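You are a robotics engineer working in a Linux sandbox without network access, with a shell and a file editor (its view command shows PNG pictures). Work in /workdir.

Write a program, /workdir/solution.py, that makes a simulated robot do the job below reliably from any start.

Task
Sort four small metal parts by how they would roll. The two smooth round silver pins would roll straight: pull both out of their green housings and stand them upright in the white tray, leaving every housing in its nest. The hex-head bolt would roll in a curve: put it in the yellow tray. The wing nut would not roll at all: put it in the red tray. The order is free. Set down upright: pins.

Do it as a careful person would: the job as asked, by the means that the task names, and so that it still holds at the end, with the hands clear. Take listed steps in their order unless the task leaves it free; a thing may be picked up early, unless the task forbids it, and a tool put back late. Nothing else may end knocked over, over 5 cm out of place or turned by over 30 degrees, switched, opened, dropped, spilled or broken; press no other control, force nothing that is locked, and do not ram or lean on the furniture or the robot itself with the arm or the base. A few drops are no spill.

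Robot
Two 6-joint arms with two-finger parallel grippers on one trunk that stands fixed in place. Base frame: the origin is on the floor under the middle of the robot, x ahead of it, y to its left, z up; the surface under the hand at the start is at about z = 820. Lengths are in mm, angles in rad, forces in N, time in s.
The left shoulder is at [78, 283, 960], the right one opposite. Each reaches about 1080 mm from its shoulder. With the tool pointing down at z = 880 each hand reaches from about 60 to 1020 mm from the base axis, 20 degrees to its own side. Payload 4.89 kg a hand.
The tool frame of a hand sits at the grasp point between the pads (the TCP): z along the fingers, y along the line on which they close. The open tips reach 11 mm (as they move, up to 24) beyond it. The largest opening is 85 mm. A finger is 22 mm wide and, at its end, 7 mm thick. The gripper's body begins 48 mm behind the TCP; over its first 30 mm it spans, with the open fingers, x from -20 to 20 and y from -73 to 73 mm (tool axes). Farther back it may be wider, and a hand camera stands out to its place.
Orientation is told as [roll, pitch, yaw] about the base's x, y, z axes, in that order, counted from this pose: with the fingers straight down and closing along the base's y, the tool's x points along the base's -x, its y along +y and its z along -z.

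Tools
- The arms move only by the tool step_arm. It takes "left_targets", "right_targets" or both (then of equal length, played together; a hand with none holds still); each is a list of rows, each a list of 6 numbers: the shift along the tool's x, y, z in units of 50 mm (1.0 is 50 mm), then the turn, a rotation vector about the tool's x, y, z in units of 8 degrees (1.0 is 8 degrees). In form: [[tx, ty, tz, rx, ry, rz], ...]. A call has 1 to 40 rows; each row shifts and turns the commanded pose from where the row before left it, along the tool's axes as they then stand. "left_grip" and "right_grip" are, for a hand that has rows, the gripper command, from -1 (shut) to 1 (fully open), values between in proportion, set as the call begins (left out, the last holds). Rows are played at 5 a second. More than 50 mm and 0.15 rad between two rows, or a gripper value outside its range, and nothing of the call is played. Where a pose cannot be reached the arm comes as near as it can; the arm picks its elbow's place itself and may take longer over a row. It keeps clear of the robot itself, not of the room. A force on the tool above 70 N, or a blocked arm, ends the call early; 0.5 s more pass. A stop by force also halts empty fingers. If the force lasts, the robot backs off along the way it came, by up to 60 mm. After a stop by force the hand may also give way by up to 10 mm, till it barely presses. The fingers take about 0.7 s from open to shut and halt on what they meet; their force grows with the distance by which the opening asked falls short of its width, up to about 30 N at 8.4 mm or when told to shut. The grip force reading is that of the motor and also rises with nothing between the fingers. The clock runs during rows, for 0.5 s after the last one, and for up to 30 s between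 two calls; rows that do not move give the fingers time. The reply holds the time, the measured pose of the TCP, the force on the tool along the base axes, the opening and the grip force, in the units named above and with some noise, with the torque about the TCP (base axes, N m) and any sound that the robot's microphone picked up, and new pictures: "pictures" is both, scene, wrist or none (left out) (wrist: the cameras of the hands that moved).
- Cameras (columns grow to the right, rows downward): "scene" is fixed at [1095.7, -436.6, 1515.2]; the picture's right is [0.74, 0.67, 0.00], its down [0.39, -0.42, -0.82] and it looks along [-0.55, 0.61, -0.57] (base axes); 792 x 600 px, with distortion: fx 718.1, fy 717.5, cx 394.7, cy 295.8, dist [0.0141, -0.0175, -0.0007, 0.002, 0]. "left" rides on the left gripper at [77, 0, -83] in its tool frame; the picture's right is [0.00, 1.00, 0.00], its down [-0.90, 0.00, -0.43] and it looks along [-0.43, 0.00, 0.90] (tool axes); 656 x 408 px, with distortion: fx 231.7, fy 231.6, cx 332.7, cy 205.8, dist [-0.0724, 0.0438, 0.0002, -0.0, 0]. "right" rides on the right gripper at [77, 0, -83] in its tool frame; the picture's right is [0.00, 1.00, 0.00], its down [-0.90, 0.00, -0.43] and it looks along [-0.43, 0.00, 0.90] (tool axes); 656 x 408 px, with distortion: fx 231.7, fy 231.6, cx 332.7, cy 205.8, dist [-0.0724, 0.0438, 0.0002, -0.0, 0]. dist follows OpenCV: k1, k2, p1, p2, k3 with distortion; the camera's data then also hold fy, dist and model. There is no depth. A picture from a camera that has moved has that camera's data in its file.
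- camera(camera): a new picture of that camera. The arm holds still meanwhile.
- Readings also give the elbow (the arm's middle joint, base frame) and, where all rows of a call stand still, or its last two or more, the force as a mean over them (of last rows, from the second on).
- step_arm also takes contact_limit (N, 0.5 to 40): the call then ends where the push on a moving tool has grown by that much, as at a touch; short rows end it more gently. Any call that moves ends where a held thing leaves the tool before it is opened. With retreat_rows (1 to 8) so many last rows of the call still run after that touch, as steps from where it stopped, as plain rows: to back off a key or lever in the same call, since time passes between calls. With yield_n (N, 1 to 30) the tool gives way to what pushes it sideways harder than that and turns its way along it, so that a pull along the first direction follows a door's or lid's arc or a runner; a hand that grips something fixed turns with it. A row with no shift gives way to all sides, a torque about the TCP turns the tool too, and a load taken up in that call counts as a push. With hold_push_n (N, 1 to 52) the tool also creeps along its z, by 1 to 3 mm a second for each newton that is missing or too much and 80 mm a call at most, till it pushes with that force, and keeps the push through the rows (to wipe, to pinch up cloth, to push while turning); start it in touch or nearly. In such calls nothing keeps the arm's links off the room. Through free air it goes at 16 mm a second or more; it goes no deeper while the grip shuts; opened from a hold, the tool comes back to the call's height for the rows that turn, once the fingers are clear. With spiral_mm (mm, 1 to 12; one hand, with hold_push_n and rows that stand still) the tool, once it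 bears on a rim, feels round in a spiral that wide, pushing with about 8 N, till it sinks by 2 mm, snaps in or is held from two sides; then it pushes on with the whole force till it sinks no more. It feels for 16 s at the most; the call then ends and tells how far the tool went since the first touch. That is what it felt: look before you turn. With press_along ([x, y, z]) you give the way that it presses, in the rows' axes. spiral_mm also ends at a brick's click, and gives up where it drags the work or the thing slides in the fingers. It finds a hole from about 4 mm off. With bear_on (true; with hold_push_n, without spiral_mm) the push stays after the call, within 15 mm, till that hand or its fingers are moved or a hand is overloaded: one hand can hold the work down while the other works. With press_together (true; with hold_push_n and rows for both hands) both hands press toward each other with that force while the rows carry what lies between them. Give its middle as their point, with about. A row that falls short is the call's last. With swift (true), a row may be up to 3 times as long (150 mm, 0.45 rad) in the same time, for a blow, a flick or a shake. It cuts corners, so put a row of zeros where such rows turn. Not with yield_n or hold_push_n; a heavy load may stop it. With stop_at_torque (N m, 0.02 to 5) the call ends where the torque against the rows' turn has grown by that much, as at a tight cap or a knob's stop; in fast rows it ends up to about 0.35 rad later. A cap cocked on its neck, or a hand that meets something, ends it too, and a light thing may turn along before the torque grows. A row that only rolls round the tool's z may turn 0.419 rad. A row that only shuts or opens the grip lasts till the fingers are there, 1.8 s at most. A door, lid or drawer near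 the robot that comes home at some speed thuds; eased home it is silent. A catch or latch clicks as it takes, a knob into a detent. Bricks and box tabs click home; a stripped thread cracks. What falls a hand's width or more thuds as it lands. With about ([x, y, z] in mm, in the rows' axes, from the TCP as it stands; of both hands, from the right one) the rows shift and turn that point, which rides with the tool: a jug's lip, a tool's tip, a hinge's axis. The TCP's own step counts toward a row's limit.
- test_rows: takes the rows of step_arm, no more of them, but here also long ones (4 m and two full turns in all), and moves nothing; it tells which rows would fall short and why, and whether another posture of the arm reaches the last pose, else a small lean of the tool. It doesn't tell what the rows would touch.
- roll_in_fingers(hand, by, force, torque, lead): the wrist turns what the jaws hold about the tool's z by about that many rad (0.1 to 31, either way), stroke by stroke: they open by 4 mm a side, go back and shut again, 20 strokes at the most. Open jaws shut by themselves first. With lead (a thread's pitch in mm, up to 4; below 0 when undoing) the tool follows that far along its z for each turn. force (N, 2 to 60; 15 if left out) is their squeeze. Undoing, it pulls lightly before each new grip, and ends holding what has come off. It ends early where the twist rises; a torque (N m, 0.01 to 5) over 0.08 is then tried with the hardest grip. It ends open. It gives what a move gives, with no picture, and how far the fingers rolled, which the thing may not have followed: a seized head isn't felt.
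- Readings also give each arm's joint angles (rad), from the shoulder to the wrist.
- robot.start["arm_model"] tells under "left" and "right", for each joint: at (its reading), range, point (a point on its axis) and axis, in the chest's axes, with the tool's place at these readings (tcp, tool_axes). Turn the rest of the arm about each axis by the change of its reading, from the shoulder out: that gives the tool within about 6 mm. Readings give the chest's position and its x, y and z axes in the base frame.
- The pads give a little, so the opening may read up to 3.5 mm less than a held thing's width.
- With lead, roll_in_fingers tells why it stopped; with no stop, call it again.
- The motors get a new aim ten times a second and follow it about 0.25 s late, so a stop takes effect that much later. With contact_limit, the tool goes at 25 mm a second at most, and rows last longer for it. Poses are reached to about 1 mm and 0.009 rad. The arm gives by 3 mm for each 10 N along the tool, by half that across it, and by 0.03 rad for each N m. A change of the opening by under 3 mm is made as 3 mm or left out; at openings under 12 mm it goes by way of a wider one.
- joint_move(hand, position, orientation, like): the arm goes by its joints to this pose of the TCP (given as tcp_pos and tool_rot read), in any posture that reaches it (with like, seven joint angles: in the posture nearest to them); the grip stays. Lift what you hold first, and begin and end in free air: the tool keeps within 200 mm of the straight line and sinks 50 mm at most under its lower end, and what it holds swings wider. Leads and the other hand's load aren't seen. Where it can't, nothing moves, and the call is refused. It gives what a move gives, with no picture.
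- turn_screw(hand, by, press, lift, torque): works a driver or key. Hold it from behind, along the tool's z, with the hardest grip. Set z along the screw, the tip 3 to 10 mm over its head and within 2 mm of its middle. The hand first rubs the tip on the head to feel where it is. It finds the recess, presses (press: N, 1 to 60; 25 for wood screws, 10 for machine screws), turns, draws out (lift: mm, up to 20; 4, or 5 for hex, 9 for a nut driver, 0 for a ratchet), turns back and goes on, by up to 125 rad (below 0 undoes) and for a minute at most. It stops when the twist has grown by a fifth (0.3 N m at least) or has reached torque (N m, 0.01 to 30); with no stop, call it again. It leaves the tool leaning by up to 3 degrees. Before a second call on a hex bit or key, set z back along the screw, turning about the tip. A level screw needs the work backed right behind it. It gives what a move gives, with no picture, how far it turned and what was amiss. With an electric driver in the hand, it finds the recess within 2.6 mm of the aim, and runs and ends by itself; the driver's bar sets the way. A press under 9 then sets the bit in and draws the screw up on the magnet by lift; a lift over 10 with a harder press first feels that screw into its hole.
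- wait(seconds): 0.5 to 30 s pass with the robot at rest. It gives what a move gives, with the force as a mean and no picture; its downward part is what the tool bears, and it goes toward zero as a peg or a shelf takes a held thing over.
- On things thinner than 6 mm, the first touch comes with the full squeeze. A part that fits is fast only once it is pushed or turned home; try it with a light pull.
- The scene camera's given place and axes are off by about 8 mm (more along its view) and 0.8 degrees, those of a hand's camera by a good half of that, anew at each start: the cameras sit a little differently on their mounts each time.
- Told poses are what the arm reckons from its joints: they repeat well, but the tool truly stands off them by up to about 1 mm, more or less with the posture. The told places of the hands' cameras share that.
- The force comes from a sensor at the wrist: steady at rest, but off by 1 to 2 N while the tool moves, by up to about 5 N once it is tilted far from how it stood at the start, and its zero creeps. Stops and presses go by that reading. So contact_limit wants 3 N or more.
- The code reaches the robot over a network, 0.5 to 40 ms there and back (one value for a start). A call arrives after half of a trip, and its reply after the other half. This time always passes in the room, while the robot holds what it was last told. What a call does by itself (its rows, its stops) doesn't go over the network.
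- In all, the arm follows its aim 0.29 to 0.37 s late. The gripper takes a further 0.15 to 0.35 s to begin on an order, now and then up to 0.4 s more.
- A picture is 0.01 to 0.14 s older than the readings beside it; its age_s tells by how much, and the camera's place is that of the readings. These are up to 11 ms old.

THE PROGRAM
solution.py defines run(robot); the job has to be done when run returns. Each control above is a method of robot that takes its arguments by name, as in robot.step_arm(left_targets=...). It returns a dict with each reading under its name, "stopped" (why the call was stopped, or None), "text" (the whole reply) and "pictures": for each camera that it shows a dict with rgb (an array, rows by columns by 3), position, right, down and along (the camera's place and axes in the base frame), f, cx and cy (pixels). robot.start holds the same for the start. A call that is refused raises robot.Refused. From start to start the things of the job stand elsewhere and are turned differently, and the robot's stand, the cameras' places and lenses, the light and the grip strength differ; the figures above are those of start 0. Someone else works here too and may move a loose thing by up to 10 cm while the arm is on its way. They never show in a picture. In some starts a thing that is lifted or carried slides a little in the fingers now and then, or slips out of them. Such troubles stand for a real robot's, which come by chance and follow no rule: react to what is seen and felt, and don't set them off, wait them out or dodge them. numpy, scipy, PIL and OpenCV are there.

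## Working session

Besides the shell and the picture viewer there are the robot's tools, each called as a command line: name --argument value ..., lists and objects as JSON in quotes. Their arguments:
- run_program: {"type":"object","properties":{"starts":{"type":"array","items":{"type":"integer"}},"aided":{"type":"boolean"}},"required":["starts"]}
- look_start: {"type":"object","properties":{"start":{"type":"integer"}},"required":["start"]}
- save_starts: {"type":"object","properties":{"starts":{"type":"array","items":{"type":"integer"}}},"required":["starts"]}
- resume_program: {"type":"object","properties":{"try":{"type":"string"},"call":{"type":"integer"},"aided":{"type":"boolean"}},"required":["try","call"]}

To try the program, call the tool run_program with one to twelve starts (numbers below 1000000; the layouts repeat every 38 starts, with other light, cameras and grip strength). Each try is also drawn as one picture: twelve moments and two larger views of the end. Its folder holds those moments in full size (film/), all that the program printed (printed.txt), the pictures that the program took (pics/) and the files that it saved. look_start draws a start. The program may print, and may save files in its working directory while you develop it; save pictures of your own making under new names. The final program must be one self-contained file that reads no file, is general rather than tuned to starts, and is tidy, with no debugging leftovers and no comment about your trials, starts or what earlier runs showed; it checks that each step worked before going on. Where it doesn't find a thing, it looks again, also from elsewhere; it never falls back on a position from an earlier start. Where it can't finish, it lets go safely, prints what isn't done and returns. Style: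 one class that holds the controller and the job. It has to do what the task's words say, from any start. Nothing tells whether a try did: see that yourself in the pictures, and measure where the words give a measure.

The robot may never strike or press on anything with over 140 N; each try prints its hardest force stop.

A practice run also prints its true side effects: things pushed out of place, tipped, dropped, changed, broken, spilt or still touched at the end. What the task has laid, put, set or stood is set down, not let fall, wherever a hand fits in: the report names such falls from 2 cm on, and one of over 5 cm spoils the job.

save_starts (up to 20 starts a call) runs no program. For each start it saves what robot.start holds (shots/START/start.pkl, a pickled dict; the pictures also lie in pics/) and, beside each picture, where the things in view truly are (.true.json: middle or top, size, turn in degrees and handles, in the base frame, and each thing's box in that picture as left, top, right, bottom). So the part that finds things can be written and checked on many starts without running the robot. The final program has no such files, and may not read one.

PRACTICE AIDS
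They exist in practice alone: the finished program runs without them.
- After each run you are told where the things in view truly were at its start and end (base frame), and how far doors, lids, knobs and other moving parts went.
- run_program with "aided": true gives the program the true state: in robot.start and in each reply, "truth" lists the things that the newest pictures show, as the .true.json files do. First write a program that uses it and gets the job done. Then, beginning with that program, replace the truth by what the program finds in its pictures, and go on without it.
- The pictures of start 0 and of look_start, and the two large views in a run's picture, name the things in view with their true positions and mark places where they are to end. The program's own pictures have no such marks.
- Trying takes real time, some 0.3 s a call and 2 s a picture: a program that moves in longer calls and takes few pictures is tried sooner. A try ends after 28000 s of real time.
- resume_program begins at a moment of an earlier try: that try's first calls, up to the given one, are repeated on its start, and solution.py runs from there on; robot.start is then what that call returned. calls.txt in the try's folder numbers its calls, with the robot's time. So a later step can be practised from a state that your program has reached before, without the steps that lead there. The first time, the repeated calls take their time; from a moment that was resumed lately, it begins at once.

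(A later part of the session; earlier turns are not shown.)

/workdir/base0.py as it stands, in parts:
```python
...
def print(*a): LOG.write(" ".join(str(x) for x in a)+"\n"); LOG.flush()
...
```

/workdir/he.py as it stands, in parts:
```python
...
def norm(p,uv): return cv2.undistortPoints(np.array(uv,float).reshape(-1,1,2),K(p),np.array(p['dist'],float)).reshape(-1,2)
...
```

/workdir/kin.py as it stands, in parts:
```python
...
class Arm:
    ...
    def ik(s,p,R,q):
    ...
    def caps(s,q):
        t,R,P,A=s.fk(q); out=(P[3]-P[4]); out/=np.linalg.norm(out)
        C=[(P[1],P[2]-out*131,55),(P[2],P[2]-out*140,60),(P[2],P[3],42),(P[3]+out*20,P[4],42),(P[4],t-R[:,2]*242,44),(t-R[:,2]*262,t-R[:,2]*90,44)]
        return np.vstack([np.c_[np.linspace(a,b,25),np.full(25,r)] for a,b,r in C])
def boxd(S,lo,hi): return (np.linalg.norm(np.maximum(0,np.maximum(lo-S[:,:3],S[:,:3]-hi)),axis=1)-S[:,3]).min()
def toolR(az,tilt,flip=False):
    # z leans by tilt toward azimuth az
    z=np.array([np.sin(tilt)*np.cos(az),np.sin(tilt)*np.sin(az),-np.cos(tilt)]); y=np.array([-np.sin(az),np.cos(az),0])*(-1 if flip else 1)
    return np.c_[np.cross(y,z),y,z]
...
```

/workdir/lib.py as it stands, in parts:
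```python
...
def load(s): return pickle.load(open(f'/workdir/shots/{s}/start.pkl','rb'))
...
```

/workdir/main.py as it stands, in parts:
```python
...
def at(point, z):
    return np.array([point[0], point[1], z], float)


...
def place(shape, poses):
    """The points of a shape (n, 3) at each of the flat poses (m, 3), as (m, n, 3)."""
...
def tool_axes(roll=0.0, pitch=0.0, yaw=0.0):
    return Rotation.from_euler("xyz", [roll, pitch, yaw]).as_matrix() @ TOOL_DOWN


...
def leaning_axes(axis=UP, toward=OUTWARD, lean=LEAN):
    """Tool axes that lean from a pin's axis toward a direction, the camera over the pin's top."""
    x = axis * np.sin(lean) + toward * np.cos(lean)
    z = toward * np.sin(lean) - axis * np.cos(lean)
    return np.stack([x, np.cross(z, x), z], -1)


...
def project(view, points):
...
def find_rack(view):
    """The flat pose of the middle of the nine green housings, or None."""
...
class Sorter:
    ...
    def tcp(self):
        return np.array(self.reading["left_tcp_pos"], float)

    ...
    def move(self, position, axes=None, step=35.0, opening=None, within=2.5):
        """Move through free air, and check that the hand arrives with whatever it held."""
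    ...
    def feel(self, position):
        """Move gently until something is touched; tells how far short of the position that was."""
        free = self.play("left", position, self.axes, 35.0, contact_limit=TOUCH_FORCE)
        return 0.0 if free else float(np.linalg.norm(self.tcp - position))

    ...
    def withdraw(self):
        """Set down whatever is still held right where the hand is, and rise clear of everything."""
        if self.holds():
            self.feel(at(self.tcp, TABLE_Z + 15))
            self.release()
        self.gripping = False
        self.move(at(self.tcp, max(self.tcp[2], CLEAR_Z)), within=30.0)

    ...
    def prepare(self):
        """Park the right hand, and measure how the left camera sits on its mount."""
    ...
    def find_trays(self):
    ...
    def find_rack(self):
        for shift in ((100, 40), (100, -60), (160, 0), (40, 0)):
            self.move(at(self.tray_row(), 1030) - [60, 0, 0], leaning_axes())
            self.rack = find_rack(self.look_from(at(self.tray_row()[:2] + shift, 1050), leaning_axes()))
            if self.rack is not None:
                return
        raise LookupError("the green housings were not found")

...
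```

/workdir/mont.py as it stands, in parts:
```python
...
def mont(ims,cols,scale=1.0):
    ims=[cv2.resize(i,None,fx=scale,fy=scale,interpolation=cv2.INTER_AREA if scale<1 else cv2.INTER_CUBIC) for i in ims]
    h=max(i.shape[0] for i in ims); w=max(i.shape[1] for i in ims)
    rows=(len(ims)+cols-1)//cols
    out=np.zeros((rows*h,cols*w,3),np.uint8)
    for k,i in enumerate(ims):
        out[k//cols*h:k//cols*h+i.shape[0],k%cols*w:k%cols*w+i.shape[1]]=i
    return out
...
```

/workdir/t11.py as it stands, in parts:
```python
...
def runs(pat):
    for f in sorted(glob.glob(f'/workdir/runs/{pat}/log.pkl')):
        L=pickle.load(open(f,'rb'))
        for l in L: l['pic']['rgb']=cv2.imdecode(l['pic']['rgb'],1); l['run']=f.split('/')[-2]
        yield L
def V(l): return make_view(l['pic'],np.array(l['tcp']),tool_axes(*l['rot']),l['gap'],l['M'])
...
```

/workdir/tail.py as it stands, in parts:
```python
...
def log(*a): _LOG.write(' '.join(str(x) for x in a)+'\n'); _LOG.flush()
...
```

```bash
cd /workdir && for f in tail.py job_drop.py t11.py vis4.py t12.py kin.py; do echo "=== $f"; cat $f; done
```

```text
=== tail.py


# ======== dev only
import pickle as _pk, time as _tm, sys as _sys
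_LOG=open('log.txt','w'); _V=[]
np.set_printoptions(precision=1,suppress=True,linewidth=200)
def log(*a): _LOG.write(' '.join(str(x) for x in a)+'\n'); _LOG.flush()
def _wrap(name,show):
    f=globals()[name]
    def g(*a,**k):
        r=f(*a,**k)
        if _sys._getframe(1).f_code.co_name!='find_tray': log('   ',name,show(a,r))
        return r
    globals()[name]=g
_wrap('fit_mount',lambda a,r:(r[0],round(r[1],2)))
_wrap('fit_tray',lambda a,r:(a[1],r[0],round(r[1],2)))
_wrap('find_tray',lambda a,r:(a[1],r))
_wrap('find_islands',lambda a,r:[(p[:2],round(np.degrees(p[2])),round(l)) for p,l in r])
_wrap('find_rack',lambda a,r:r)
_wrap('fit_top',lambda a,r:(r[0],round(r[1],2)))
class Dev(Sorter):
    def look(self):
        r=self.robot.camera(camera='left'); pic=r['pictures']['left']
        who='/'.join(_sys._getframe(k).f_code.co_name for k in (2,1))
        _V.append(dict(tag=who,pic=dict(pic,rgb=cv2.imencode('.png',np.ascontiguousarray(pic['rgb']))[1]),tcp=self.tcp,rot=self.reading['left_tool_rot'],gap=self.gap,M=self.mount,truth=r.get('truth'),trays=dict(self.trays),rack=self.rack))
        self.truth=r.get('truth') or []
        log('LOOK',len(_V)-1,who,[(t['name'][-4:],t['centre'],t['yaw'],t['tilt']) for t in self.truth if t['name'] in('bolt','wing nut','short aluminium pin')])
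        return make_view(pic,self.tcp,self.axes,self.gap,self.mount)
    def play(self,hand,position,axes,step,**o):
        r=super().play(hand,position,axes,step,**o); l=self.reading
        log('t%.0f'%l['time_s'],_sys._getframe(1).f_code.co_name,position,np.degrees(tool_angles(axes)).round(),'err',np.array(l[hand+'_tcp_pos'])-position,'F',l[hand+'_wrist_force'],'gap',self.gap,l['left_gripper_force'],(l['stopped'] or '')[:90])
        return r
def run(robot):
    d=Dev(robot)
    try: JOB(d)
    finally: _pk.dump(_V,open('log.pkl','wb'))
def JOB(d): d.run()
=== job_drop.py
def JOB(d):
    rng=np.random.default_rng(int(d.tcp[0]*10))
    d.prepare(); d.find_trays(); d.find_rack()
    tops=d.pins_in_housings(d.rack_views())
    offset=-10*UP-15.6*leaning_axes()[:,2]
    for k,top in enumerate(tops):
      try:
        d.move(top+offset+50*UP,leaning_axes(),opening=50.0)
        top,_=fit_top([d.look()],top,8)
        d.move(top+offset+25*UP); d.feel(top+offset); d.grip(); d.move(d.tcp+32*UP,step=10.)
        a=d.tcp; b=at(d.trays['white'],a[2])+[30-60*k-9,-4,0]; f=rng.uniform(0.0,0.75)
        d.move(a+(b-a)*f,step=25.); d.gripping=False
        d.play('left',d.tcp+unit(b-a)*70,tool_axes(rng.normal(0,.05),*tool_angles(d.axes)[1:]),25.,left_grip=-0.25)
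        d.withdraw(); d.rack_views()
        P=[t for t in d.truth if 'alum' in t['name']]
        log('DROP',k,round(f,2),'rack',d.rack[:2],[(t['centre'],t['yaw'],t['tilt']) for t in P])
      except RuntimeError as e:
        log('DROP real',e); d.withdraw(); d.rack_views()
=== t11.py
import pickle,glob,cv2,numpy as np
from main import *
from mont import mont
def runs(pat):
    for f in sorted(glob.glob(f'/workdir/runs/{pat}/log.pkl')):
        L=pickle.load(open(f,'rb'))
        for l in L: l['pic']['rgb']=cv2.imdecode(l['pic']['rgb'],1); l['run']=f.split('/')[-2]
        yield L
def V(l): return make_view(l['pic'],np.array(l['tcp']),tool_axes(*l['rot']),l['gap'],l['M'])
if __name__=='__main__':
    ims=[]
    for L in runs('007_*'):
        S=[l for l in L if l['tag'].startswith('look_from')]
        P={tuple(t['centre']) for l in S[-4:] for t in l['truth'] if 'alum' in t['name']}
        for c in sorted(P):
            c=np.array(c); vs=[V(l) for l in S[-4:]]
            v=min(vs,key=lambda v:flat_distance(v.eye,c-[25,10,0])+500*(1-sample(v.clear,project(v,c+ring(20,8)[None])).min()))
            g,px=level_grid(v,c,65,c[2],0.55); ims.append(sample(v.rgb,px)[::-1,:,::-1].astype(np.uint8))
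    cv2.imwrite('v/m1.png',mont(ims,6,1))
=== vis4.py
from main import *
def mark_changes(view, before):
    """Give the view a map of what differs from an earlier picture from the same place and is not green."""
    corners=at(view.eye,FLANGE_Z)+ring(150,4)
    warp=cv2.getPerspectiveTransform(*(project(v,corners).astype(np.float32) for v in(before,view)))
    old=cv2.warpPerspective(before.rgb,warp,view.clear.shape[::-1],borderMode=cv2.BORDER_REPLICATE)
    step=np.log(blur(view.rgb,1.0)+30)-np.log(blur(old,1.0)+30)
    step-=np.median(step[view.clear>0],0)
    view.fresh=np.tanh(np.abs(step).mean(2)/0.2)*(1-green_share(view))*view.clear
def changed_places(views, centre, half):
    levels=(836.0,865.0,903.0,928.0); maps=[]
    for z in levels:
        grids=[level_grid(view,centre,half,z,2.0) for view in views]
        fresh=sum(sample(view.fresh,px) for view,(_,px) in zip(views,grids))
        seen=sum(sample(view.clear,px) for view,(_,px) in zip(views,grids))
        share=fresh/(seen+0.3)
        maps.append(blur(share,3.5)-0.5*blur(share,12))
    best=np.max(maps,0); places=[]
    for _ in range(8):
        _,value,_,(c,r)=cv2.minMaxLoc(best)
        places.append((value,at(grids[0][0][r,c],levels[np.argmax([m[r,c] for m in maps])])))
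        cv2.circle(best,(c,r),16,0.0,-1)
    return places
def pin_outline(eye,centres,axes):
    c,a=centres[:,None],axes[:,None]
    to_eye=eye-c
    a=a*np.where((a*to_eye).sum(-1,keepdims=True)<0,-1,1)
    side=unit(np.cross(a,to_eye+1e-3)); front=np.cross(side,a)
    near=np.linspace(0,2*np.pi,12,endpoint=False)[:,None]; far=np.linspace(0.3,np.pi-0.3,6)[:,None]
    along=np.linspace(-21,21,8)[:,None]
    P=[c+a*s*PIN_LENGTH/2+PIN_RADIUS*(side*np.cos(t)+front*np.sin(t)) for s,t in((1,near),(-1,far))]
    T=[front*np.cos(t)-side*np.sin(t) for t in(near,far)]
    for s in(-1,1): P.append(c+a*along+s*PIN_RADIUS*side); T.append(a+0*along)
    return np.concatenate(P,1),np.concatenate(T,1)
def pin_cues(views,centres,axes):
    total=weight=0.0
    for view in views:
        points,tangents=pin_outline(view.eye,centres,axes)
        pixels=project(view,points); middle=pixels.mean(1,keepdims=True)
        inner,outer=(sample(view.fresh,middle+k*(pixels-middle)).mean(1) for k in(0.7,1.35))
        total=total+np.array([edge_support(view,points,tangents).mean(1),inner,outer])
        weight=weight+sample(view.clear,pixels).mean(1)
    return total/(weight+0.2)
def pin_support(views,centres,axes):
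    e,i,o=pin_cues(views,centres,axes)
    return e+0.8*(i-o)
def fit_pin(views,guess):
    views=[v for v in views if sample(v.clear,project(v,guess+ring(15,8)[None])).mean()>0.6]
    views=sorted(views,key=lambda v:np.linalg.norm(v.eye-guess))[:3]
    if not views: return guess,UP,0.0,np.zeros(3)
    soft=[SimpleNamespace(**{**vars(v),'edges':blur(v.edges,1.3)}) for v in views]
    axes=np.vstack([ring(1,24)[:12],UP,*(ring(np.cos(e),n)+np.sin(e)*UP for e,n in((0.35,18),(0.75,14),(1.15,8)))])
    fits=[]
    for axis in axes:
        c,v=search(lambda c:pin_support(soft,c,np.broadcast_to(axis,c.shape)),guess,[15,15,14],[5,5,7],1)
        fits.append((v,c,axis))
    out=[]
    for _,c,axis in sorted(fits,key=lambda f:-f[0])[:6]:
        across=np.linalg.svd(axis[None])[2][1:]
        p,v=search(lambda p:pin_support(views,p[:,:3],unit(axis+p[:,3:]@across)),[*c,0,0],[2,2,8,.12,.12],[2,2,4,.12,.12],4)
        a=unit(axis+p[3:]@across); out.append((p[:3],a,v,pin_cues(views,p[None,:3],a[None])[:,0]))
    return max(out,key=lambda f:f[2])
=== t12.py
from t11 import *
from vis4 import *
import time
np.set_printoptions(precision=0,suppress=True)
for L in runs('007_*'):
    S=[l for l in L if l['tag'].startswith('look_from')][-12:]; rack=S[-1]['rack']
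    ref=[V(l) for l in S[:4]]
    for k in (8,):
        vs=[V(l) for l in S[k:k+4]]
        for v,r in zip(vs,ref): mark_changes(v,r)
        P=[t for t in S[k+2]['truth'] if 'alum' in t['name']]; t0=time.time()
        pl=changed_places(vs,rack[:2]+[-140,0],(330,240)); o=''
        for val,g in pl[:5]:
            c,a,s,q=fit_pin(vs,g); t=min(P,key=lambda t:np.linalg.norm(c-t['centre'])); e=c-t['centre']
            y,ti=np.radians(t['yaw']-90),np.radians(t['tilt']); ta=np.array([np.cos(y)*np.sin(ti),np.sin(y)*np.sin(ti),np.cos(ti)])
            o+=' | %.2f %.2f %s '%(val,s,q*100)+('%s %.0f'%(e,np.degrees(np.arccos(abs(ta@a)))) if np.linalg.norm(e)<30 else 'x')
        print(L[0]['run'][9:],o,'%.0fs'%(time.time()-t0))
=== kin.py
from lib import *
class Arm:
    def __init__(s,st,h):
        m=st['arm_model'][h]; k=[0,1,3,4,5,6]; c=np.array([0,0,960.])
        s.q0=np.array(m['at'])[k]; s.rng=np.array(m['range'])[k]; s.P=np.array(m['point'])[k]+c; s.A=np.array(m['axis'])[k]; s.A/=np.linalg.norm(s.A,axis=1,keepdims=True)
        s.tcp=np.array(m['tcp'])+c; s.R=Rot.from_matrix(np.array(m['tool_axes']).T).as_matrix()
    def fk(s,q):
        R=np.eye(3); t=np.zeros(3); P=[];A=[]
        for p,a,d in zip(s.P,s.A,q-s.q0):
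            P.append(R@p+t);A.append(R@a)
            r=cv2.Rodrigues(a*d)[0]; t=t+R@(p-r@p); R=R@r
        return R@s.tcp+t,R@s.R,np.array(P),np.array(A)
    def ik(s,p,R,q):
        q=q.copy()
        for i in range(60):
            t,Rt,P,A=s.fk(q); e=np.r_[p-t,300*cv2.Rodrigues(R@Rt.T)[0].ravel()]
            if np.linalg.norm(e)<0.3: return q
            J=np.r_[np.cross(A,t-P).T,300*A.T]
            dq=np.linalg.solve(J.T@J+100*np.eye(6),J.T@e); dq*=min(1,0.4/np.abs(dq).max()); q=q+dq
            q[2]=max(q[2],0.03)
        return None
    def caps(s,q):
        t,R,P,A=s.fk(q); out=(P[3]-P[4]); out/=np.linalg.norm(out)
        C=[(P[1],P[2]-out*131,55),(P[2],P[2]-out*140,60),(P[2],P[3],42),(P[3]+out*20,P[4],42),(P[4],t-R[:,2]*242,44),(t-R[:,2]*262,t-R[:,2]*90,44)]
        return np.vstack([np.c_[np.linspace(a,b,25),np.full(25,r)] for a,b,r in C])
def boxd(S,lo,hi): return (np.linalg.norm(np.maximum(0,np.maximum(lo-S[:,:3],S[:,:3]-hi)),axis=1)-S[:,3]).min()
def toolR(az,tilt,flip=False):
    # z leans by tilt toward azimuth az
    z=np.array([np.sin(tilt)*np.cos(az),np.sin(tilt)*np.sin(az),-np.cos(tilt)]); y=np.array([-np.sin(az),np.cos(az),0])*(-1 if flip else 1)
    return np.c_[np.cross(y,z),y,z]
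if __name__=='__main__':
    st=load(0)
    for dx,py in ((0,179),(50,179),(0,129),(0,29),(0,229)):
      for px in (871,972):
        for h in ('left','right'):
            a=Arm(st,h); print('pin',px+dx,py,h)
            for tilt in (0,15,25,35,45,55):
                row=[]
                for az in (-20,0,20,40,60,80,100):
                    q=a.ik(np.array([px+dx,py,940.]),toolR(np.radians(az),np.radians(tilt)),a.q0)
                    if q is None: row.append('      -       '); continue
                    S=a.caps(q); c=min(boxd(S,np.array([700+dx,py+221,800]),np.array([740+dx,py+301,1600])),boxd(S,np.array([700+dx,py+221,1280]),np.array([1070+dx,py+301,1460])))
                    row.append('%4d e%.2f %4.1f'%(c,q[2],q[5]))
                if any('e' in r for r in row): print('  t%2d'%tilt,'|'.join(row))
```

View /workdir/start0/pics/000_scene.png

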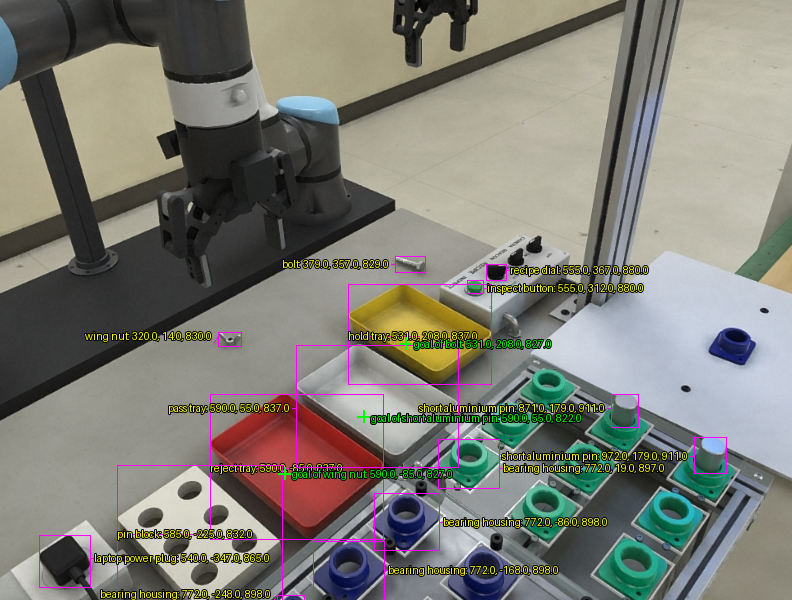

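```bash
cd /workdir && ls runs && cat mont.py lib.py t13.py && ls runs/007_* | head -30 && grep -h DROP runs/007_*/log.txt | cut -c1-200
```

```text
003_start0
004_start16
004_start18
004_start2
004_start4
004_start6
004_start8
005_start11
005_start12
005_start13
005_start14
005_start17
005_start19
005_start21
005_start22
005_start3
005_start5
005_start7
005_start9
006_start1
006_start15
006_start18
006_start30
007_start40
007_start41
007_start42
007_start44
007_start46
007_start51
007_start53
007_start56
import sys,cv2,numpy as np
def mont(ims,cols,scale=1.0):
    ims=[cv2.resize(i,None,fx=scale,fy=scale,interpolation=cv2.INTER_AREA if scale<1 else cv2.INTER_CUBIC) for i in ims]
    h=max(i.shape[0] for i in ims); w=max(i.shape[1] for i in ims)
    rows=(len(ims)+cols-1)//cols
    out=np.zeros((rows*h,cols*w,3),np.uint8)
    for k,i in enumerate(ims):
        out[k//cols*h:k//cols*h+i.shape[0],k%cols*w:k%cols*w+i.shape[1]]=i
    return out
if __name__=='__main__':
    out,cols,scale=sys.argv[1],int(sys.argv[2]),float(sys.argv[3])
    cv2.imwrite(out,mont([cv2.imread(f) for f in sys.argv[4:]],cols,scale))
import pickle,json,cv2,numpy as np
from scipy.spatial.transform import Rotation as Rot
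def load(s): return pickle.load(open(f'/workdir/shots/{s}/start.pkl','rb'))
def truth(s):
    T={}
    for c in ('scene','left','right'):
        for t in json.load(open(f'/workdir/shots/{s}/pics/000_{c}.true.json'))['things']:
            if 'centre' in t: T[(t['name'],tuple(t['centre']))]=t
    return list(T.values())
def K(p): return np.array([[p['f'],0,p['cx']],[0,p['fy'],p['cy']],[0,0,1.]])
def RC(p): return np.array([p['right'],p['down'],p['along']],float)
def ray(p,uv):
    n=cv2.undistortPoints(np.array(uv,float).reshape(-1,1,2),K(p),np.array(p['dist'],float)).reshape(-1,2)
    d=np.c_[n,np.ones(len(n))]@RC(p); return d/np.linalg.norm(d,axis=1,keepdims=True)
def onz(p,uv,z):
    d=ray(p,uv); o=np.array(p['position']); return o+d*((z-o[2])/d[:,2:])
def proj(p,X):
    X=(np.array(X,float).reshape(-1,3)-p['position'])@RC(p).T
    return cv2.projectPoints(X,np.zeros(3),np.zeros(3),K(p),np.array(p['dist'],float))[0].reshape(-1,2)
def tri(os,ds):
    A=sum(np.eye(3)-np.outer(d,d) for d in ds); b=sum((np.eye(3)-np.outer(d,d))@o for o,d in zip(os,ds)); return np.linalg.solve(A,b)
from t11 import *
ims=[]
for L in list(runs('007_start4[026]')):
    S=[l for l in L if l['tag'].startswith('look_from')][-12:]; rack=S[-1]['rack']
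    for k in (1,2):
        old,new=V(S[k]),V(S[8+k])
        grid,px=level_grid(new,rack[:2]+[-110,0],(260,170),900,1.0); opx=project(old,grid)
        a,b=(np.log(sample(blur(v.rgb,1.0),p)+30) for v,p in((old,opx),(new,px)))
        seen=sample(new.clear,px); st=b-a; m=np.median(st[seen>.99],0); st-=m; print(m.round(3),(new.eye-old.eye).round(1))
        ims.append(np.clip(128+st*300*seen[...,None],0,255)[::-1,:,::-1].astype(np.uint8))
cv2.imwrite('v/m1.png',mont(ims,3,1))
runs/007_start40:
calls.txt
film
film.png
log.pkl
log.txt
pics
printed.txt
solution.py

runs/007_start41:
calls.txt
film
film.png
log.pkl
log.txt
pics
printed.txt
solution.py

runs/007_start42:
calls.txt
film
film.png
log.pkl
log.txt
pics
printed.txt
solution.py

DROP 0 0.05 rack [869.6 101.7] [([823.0, 132.0, 903.0], 114.0, 90), ([972.0, 179.0, 911.0], -90.0, 0)]
DROP 1 0.3 rack [869.6 101.7] [([823.0, 133.0, 902.0], 114.0, 90), ([809.0, 185.0, 903.0], -162.0, 90)]
DROP real the fingers are empty
DROP 1 0.67 rack [867.  102.2] [([829.0, 124.0, 904.0], -106.0, 87), ([643.0, 94.0, 848.0], -91.0, 0)]
DROP 0 0.63 rack [873.4  50.3] [([610.0, 28.0, 848.0], -85.0, 0), ([972.0, 129.0, 911.0], -90.0, 0)]
DROP 1 0.43 rack [873.4  50.3] [([608.0, 29.0, 848.0], -85.0, 0), ([707.0, -3.0, 833.0], -4.0, 90)]
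DROP 0 0.1 rack [872.7  49.7] [([821.0, 83.0, 903.0], 114.0, 90), ([972.0, 129.0, 911.0], -90.0, 0)]
DROP 1 0.38 rack [872.7  49.7] [([823.0, 77.0, 903.0], 115.0, 90), ([841.0, 125.0, 902.0], -176.0, 90)]
DROP 0 0.69 rack [871.8  49.1] [([581.0, -22.0, 837.0], -94.0, 90), ([972.0, 129.0, 911.0], -90.0, 0)]
DROP 1 0.64 rack [871.8  49.1] [([581.0, -22.0, 837.0], -94.0, 90), ([713.0, 112.0, 833.0], 4.0, 90)]
DROP 0 0.21 rack [872.1 148. ] [([816.0, 161.0, 903.0], 42.0, 90), ([972.0, 229.0, 911.0], -90.0, 0)]
DROP real the fingers are empty
DROP 0 0.68 rack [869.6   2.2] [([626.0, 0.0, 848.0], -60.0, 0), ([972.0, 79.0, 911.0], -90.0, 0)]
DROP 1 0.5 rack [869.6   2.2] [([626.0, 0.0, 848.0], -60.0, 0), ([514.0, 127.0, 836.0], 176.0, 90)]
DROP real the fingers are empty
DROP 1 0.27 rack [922.3  97.7] [([921.0, 180.0, 911.0], -96.0, 0), ([910.0, 150.0, 917.0], -59.0, 3)]
```

```bash
cd /workdir && cat > t14.py <<'E'
from t11 import *
ims=[]
for pat in ('007_start42','007_start46'):
  for L in runs(pat):
    S=[l for l in L if l['tag'].startswith('look_from')][-4:]; rack=S[-1]['rack']
    for l in S[1:3]:
        v=V(l); im=np.ascontiguousarray(v.rgb[...,::-1].astype(np.uint8)); im=cv2.resize(im,None,fx=2,fy=2,interpolation=cv2.INTER_CUBIC)
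        for x,z,col in((-150,892,(0,0,255)),(-140,892,(255,0,0)),(-140,820,(0,255,255))):
            P=place(np.array([[x,y,z] for y in np.linspace(-200,200,21)]),rack)[0]
            for p in project(v,P)*2+.5: cv2.circle(im,(int(p[0]),int(p[1])),2,col,-1)
        ims.append(im[100:700,250:1050])
cv2.imwrite('v/m1.png',mont(ims,2,0.9))
E
python t14.py
cat > t15.py <<'E'
from kin import *
import main as M
st=load(0); a=Arm(st,'left'); rng=np.random.default_rng(0); out=[]
def seg(p,a,b):
    t=np.clip((p-a)@(b-a)/((b-a)@(b-a)+1e-9),0,1); return np.linalg.norm(p-a-t*(b-a))
def ev(p,R,py,dx):
    q=a.ik(p,R,a.q0)
    if q is None: return None
    S=a.caps(q); c=min(boxd(S,np.array([700+dx,py+221,800]),np.array([740+dx,py+301,1600])),boxd(S,np.array([700+dx,py+221,1280]),np.array([1070+dx,py+301,1460])))
    W=(p-262*R[:,2])[:2]; B=np.array([60,420.]); post=np.array([720+dx,py+241.])
    return c,min(seg(post,B,W),seg(post,W,p[:2]))
for i in range(2500):
    py=rng.choice([29,79,129,179,229]); p=np.array([rng.uniform(500,1000),py+rng.uniform(-200,60),rng.uniform(850,1000)])
    r=ev(p,toolR(rng.uniform(-np.pi,np.pi),np.radians(rng.uniform(0,45))),py,0)
    if r: out.append(r)
out=np.array(out)
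for lo in range(60,330,20):
    m=(out[:,1]>=lo)&(out[:,1]<lo+20)
    if m.any(): print(lo,m.sum(),np.percentile(out[m,0],[0,10,50,100]).round())
for py,dx in((29,0),(179,50),(229,0)):
    for px in(871,972): print(py,px,np.round(ev(np.array([px+dx-9,py-4,940.]),M.leaning_axes(),py,dx)))
E
python t15.py
```

```text
60 11 [-42. -42. -42.  -6.]
80 16 [-42. -42. -42.  26.]
100 34 [-42. -42. -37.  45.]
120 44 [-42. -37. -21.  67.]
140 58 [-42. -37. -10.  84.]
160 91 [-33. -20.  11. 108.]
180 124 [-13.   7.  32. 143.]
200 152 [  8.  20.  49. 182.]
220 144 [ 25.  40.  77. 194.]
240 162 [ 47.  58.  93. 226.]
260 164 [ 61.  77. 109. 245.]
280 142 [ 84.  99. 130. 266.]
300 150 [104. 120. 148. 265.]
320 146 [123. 139. 169. 291.]
29 871 [ 78. 263.]
29 972 [ 53. 221.]
179 871 [ 89. 282.]
179 972 [ 90. 261.]
229 871 [ 93. 282.]
229 972 [ 93. 268.]
```

View /workdir/v/m1.png

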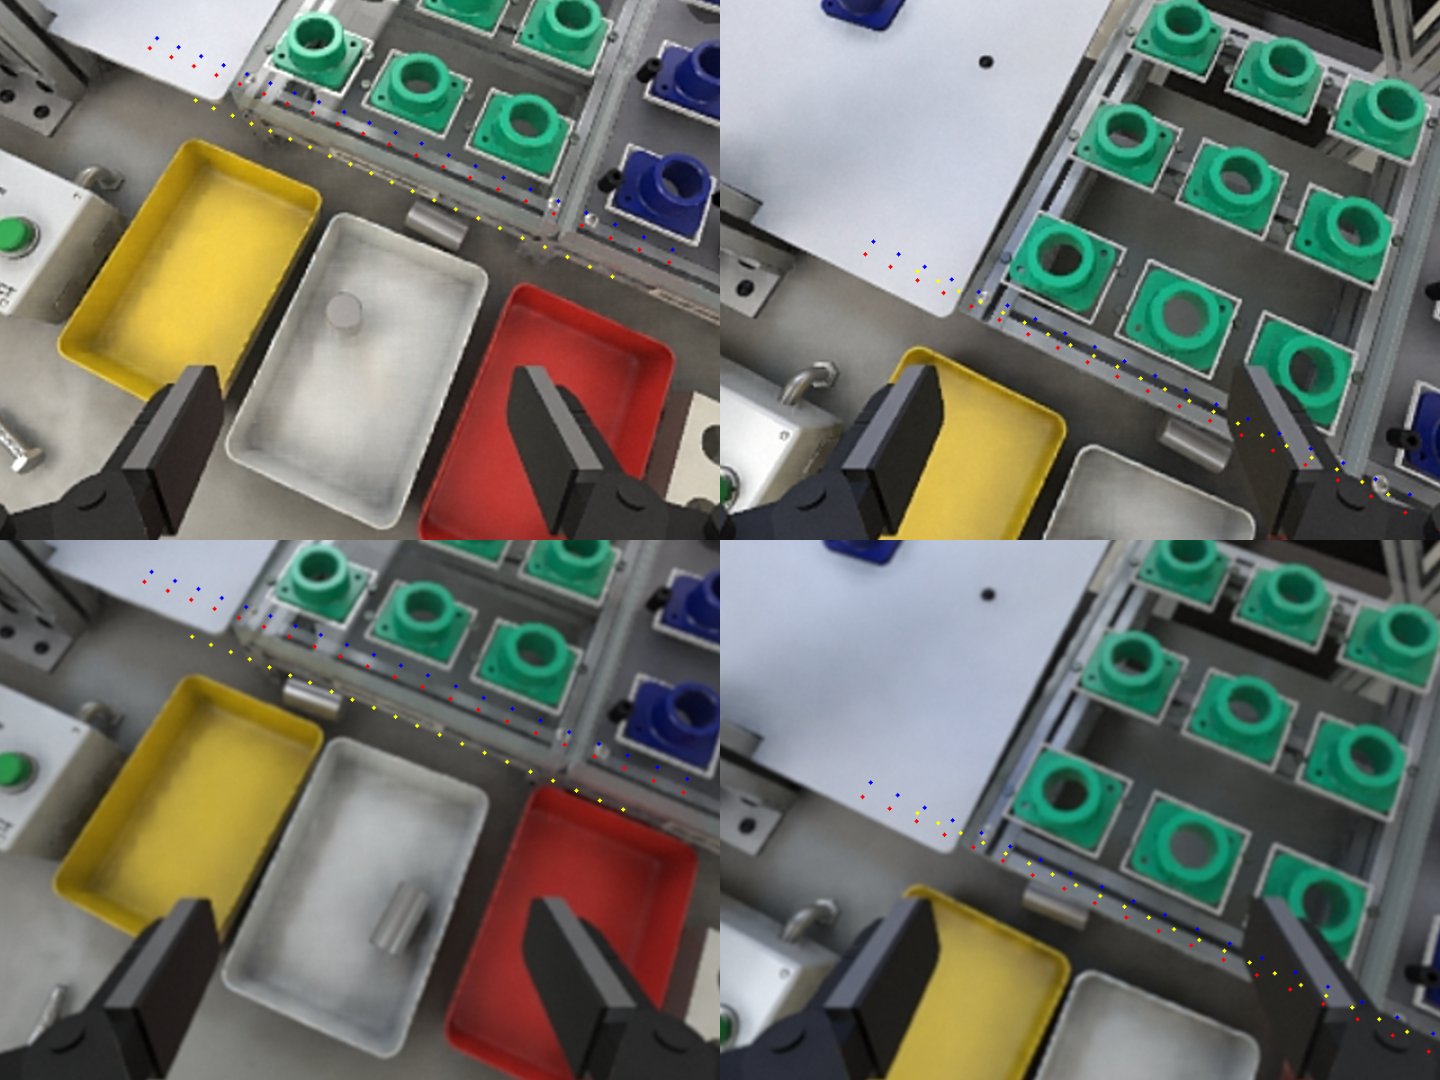

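```bash
cd /workdir && cat > job_probe.py <<'E'
def JOB(d):
    d.prepare(); d.find_trays(); d.find_rack()
    log('RACK',d.rack, d.trays)
    r=d.robot.test_rows(left_targets=[[0,0,-1,0,0,0]]); log('T1',{k:v for k,v in r.items() if k!='pictures'})
    r=d.robot.test_rows(left_targets=[[0,0,1,0,0,0],[0,0,-1,0,0,0],[15,0,0,0,0,0]]); log('T2',{k:v for k,v in r.items() if k!='pictures'})
    ax=tool_axes(yaw=np.pi/2)
    d.move(at(d.rack,980)+[-200,0,0],ax,opening=0.)
    for x in (-120,-135,-145,-152,-158,-164):
        p=at(d.rack,935)+[x,40,0]; d.move(p,ax); d.feel(at(p,880)); log('PROBE x',x,'+7 tip z',d.tcp[2]-23.6); d.move(p,ax)
    for z in (875,862):
        p=at(d.rack,z+23.6)+[-172,-112,0]; d.move(at(p,935),ax); s=d.feel(p); 
        if not s: d.feel(p+[40,0,0]); log('PROBE z',z,'front',d.tcp[0]+7-d.rack[0]); d.move(p,ax)
        d.move(at(p,935),ax)
    for y in (40,):
      for x in (-50,50):
        p=at(d.rack,935)+[x,y,0]; d.move(p,ax); d.feel(at(p,880)); log('PROBE x',x,'tip z',d.tcp[2]-23.6); d.move(p,ax)
    d.withdraw()
E
cat main.py tail.py job_probe.py > solution.py
```

```text
(no output)
```

run_program --starts '[40]' --aided true

```text
start 40: the program crashed; ended at 75 s after 45 calls; force stops 0; side effects: none; picture: runs/008_start40/film.png
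truly, at the start (base frame, mm): short aluminium pin middle [871.0, 179.0, 911.0], turned -90.0 degrees; pass tray top [590.0, 55.0, 822.0], turned -90.0 degrees; short aluminium pin middle [972.0, 179.0, 911.0], turned -90.0 degrees; bolt middle [424.0, -40.0, 829.0], turned 80.0 degrees; hold tray middle [590.0, 195.0, 837.0], turned -90.0 degrees; wing nut middle [375.0, -45.0, 830.0], turned -118.0 degrees; reject tray middle [590.0, -85.0, 837.0], turned -90.0 degrees; inspect button middle [555.0, 312.0, 880.0], slid to -0.0 (shut 0.0, open 4.0); recipe dial middle [555.0, 367.0, 880.0], turned to -45.0 degrees (shut -45.0, open 45.0); beacon switch middle [555.0, 422.0, 880.0], turned to 90.0 degrees (shut 0.0, open 90.0); camera switch middle [555.0, 475.0, 880.0], turned to 90.0 degrees (shut 0.0, open 90.0); pin block middle [585.0, -225.0, 832.0], turned 0.0 degrees; bearing housing middle [772.0, 179.0, 897.0], turned -91.0 degrees; pass tray middle [590.0, 55.0, 837.0], turned -90.0 degrees; laptop power plug middle [540.0, -347.0, 865.0], turned 90.0 degrees; bearing housing middle [772.0, -86.0, 898.0], turned -91.0 degrees
truly, at the end (base frame, mm): short aluminium pin middle [871.0, 179.0, 911.0], turned -90.0 degrees; pass tray top [590.0, 55.0, 822.0], turned -90.0 degrees; short aluminium pin middle [972.0, 179.0, 911.0], turned -90.0 degrees; bolt middle [424.0, -40.0, 829.0], turned 80.0 degrees; hold tray middle [590.0, 195.0, 837.0], turned -90.0 degrees; wing nut middle [375.0, -45.0, 830.0], turned -118.0 degrees; reject tray middle [590.0, -85.0, 837.0], turned -90.0 degrees; bearing housing middle [871.0, 179.0, 897.0], turned -90.0 degrees; bearing housing middle [871.0, 99.0, 897.0], turned -90.0 degrees; bearing housing middle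 [972.0, 179.0, 897.0], turned -89.0 degrees; bearing housing middle [972.0, 99.0, 897.0], turned -90.0 degrees; bearing housing middle [871.0, 19.0, 897.0], turned -90.0 degrees; bearing housing middle [972.0, 19.0, 897.0], turned -90.0 degrees; bearing housing middle [772.0, 179.0, 897.0], turned -91.0 degrees; bearing housing middle [772.0, 99.0, 897.0], turned -90.0 degrees; bearing housing middle [772.0, 19.0, 897.0], turned -90.0 degrees
truly, parts that move: inspect button slides from 0 (shut) to 4 (open) mm: -0 at the start, -0 to -0 on the way, -0 at the end; recipe dial turns from -45 (shut) to 45 (open) degrees: -45 at the start, -45 to -45 on the way, -45 at the end; beacon switch turns from 0 (shut) to 90 (open) degrees: 90 at the start, 90 to 90 on the way, 90 at the end; camera switch turns from 0 (shut) to 90 (open) degrees: 90 at the start, 90 to 90 on the way, 90 at the end
Traceback (most recent call last):
  File "solution.py", line 671, in run
    try: JOB(d)
         ~~~^^^
  File "solution.py", line 689, in JOB
    p=at(d.rack,935)+[x,y,0]; d.move(p,ax); d.feel(at(p,880)); log('PROBE x',x,'tip z',d.tcp[2]-23.6); d.move(p,ax)
                              ~~~~~~^^^^^^
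  File "solution.py", line 405, in move
    raise RuntimeError("the hand does not reach its place")
RuntimeError: the hand does not reach its place
```

```bash
cd /workdir && grep -E "RACK|^T[12]|PROBE|feel" runs/008_start40/log.txt | cut -c1-420; tail -3 runs/008_start40/log.txt
```

```text
RACK [868.8 101.2   0. ] {'white': array([591. ,  53.5,  -0. ]), 'yellow': array([591., 192.,  -0.]), 'red': array([590.5, -86.5,  -0. ])}
T1 {'stopped': None, 'text': 'every row is in reach', 'every row is in reach': '', 'truth': [{'name': 'short aluminium pin', 'centre': [871.0, 179.0, 911.0], 'size': [25.0, 25.0, 48.0], 'yaw': -90.0, 'tilt': 0, 'foot_top_z': [887.0, 935.0]}, {'name': 'pass tray', 'top': [590.0, 55.0, 822.0], 'size': [103.0, 168.0], 'yaw': -90.0}, {'name': 'short aluminium pin', 'centre': [972.0, 179.0, 911.0], 'size': [25.0, 25.0, 48
T2 {'stopped': None, 'text': 'left hand would fall short: row 3 (row 3: joint 3 at its end (1 is at the shoulder); short by 402.0 mm and 0.0 rad; no clear posture reaches the last pose from here)', 'left hand would fall short': 'row 3 (row 3: joint 3 at its end (1 is at the shoulder); short by 402.0 mm and 0.0 rad; no clear posture reaches the last pose from here)', 'truth': [{'name': 'short aluminium pin', 'centre':
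t32 feel [748.8 141.2 880. ] [ 0. -0. 90.] err [ 0.2 -0.3 35.3] F [-0.6, -0.7, 1.3] gap 0.0 20.3 stopped in row 2 (left hand): the force on the tool changed by as much as was asked; the c
PROBE x -120 +7 tip z 891.6999999999999
t35 feel [733.8 141.2 880. ] [-0.  1. 90.] err [-0.3  0.6 33.6] F [-0.5, -0.1, 1.8] gap 0.0 19.6 stopped in row 2 (left hand): the force on the tool changed by as much as was asked; the c
PROBE x -135 +7 tip z 890.0
t39 feel [723.8 141.2 880. ] [ 0.  0. 90.] err [-0.  -0.7 33.7] F [-0.3, 0.1, 1.3] gap 0.0 19.8 stopped in row 2 (left hand): the force on the tool changed by as much as was asked; the c
PROBE x -145 +7 tip z 890.1
t43 feel [716.8 141.2 880. ] [-1.  0. 90.] err [-0.4 -0.5 33.8] F [0.0, -0.2, 1.6] gap 0.0 19.9 stopped in row 2 (left hand): the force on the tool changed by as much as was asked; the c
PROBE x -152 +7 tip z 890.1999999999999
t47 feel [710.8 141.2 880. ] [ 0.  0. 90.] err [ 0.2 -0.2 27.9] F [0.0, -0.1, 2.3] gap 0.0 20.1 stopped in row 2 (left hand): the force on the tool changed by as much as was asked; the c
PROBE x -158 +7 tip z 884.3
t52 feel [704.8 141.2 880. ] [-0.  0. 90.] err [0.2 0.1 0.2] F [-0.5, -0.6, 1.0] gap 0.0 20.0 
PROBE x -164 +7 tip z 856.6
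t56 feel [696.8 -10.8 898.6] [ 1. -0. 90.] err [-0.   0.1 -0.2] F [-0.2, 0.1, 0.8] gap 0.0 19.9 
t58 feel [736.8 -10.8 898.6] [ 1. -0. 90.] err [-31.3   0.2  -0.1] F [-1.0, 0.2, -0.2] gap 0.0 20.0 stopped in row 1 (left hand): the force on the tool changed by as much as was asked; the c
PROBE z 875 front -156.3418775
t63 feel [696.8 -10.8 885.6] [-0. -0. 90.] err [-0.6 -0.1  0. ] F [-0.1, -0.2, 0.6] gap 0.0 20.1 
t65 feel [736.8 -10.8 885.6] [-0. -0. 90.] err [-31.5  -0.2   0.5] F [-0.9, -0.5, -0.2] gap 0.0 20.3 stopped in row 1 (left hand): the force on the tool changed by as much as was asked; the c
PROBE z 862 front -156.54187750000006
t70 feel [818.8 141.2 880. ] [ 0.  0. 90.] err [-0.2  0.4 33.6] F [-0.4, 0.3, 1.4] gap 0.0 20.0 stopped in row 2 (left hand): the force on the tool changed by as much as was asked; the c
PROBE x -50 tip z 890.0
t73 move [918.8 141.2 935. ] [ 0.  0. 90.] err [-5.  -0.  -0.9] F [0.0, -0.1, 0.3] gap 0.0 20.0 
t74 move [918.8 141.2 935. ] [ 0.  0. 90.] err [-3.5  0.6 -0.2] F [0.1, 0.0, 0.0] gap 0.0 20.5 
t75 move [918.8 141.2 935. ] [ 0.  0. 90.] err [-3.7  0.6  0.2] F [-0.4, -0.1, 0.5] gap 0.0 20.1 
```

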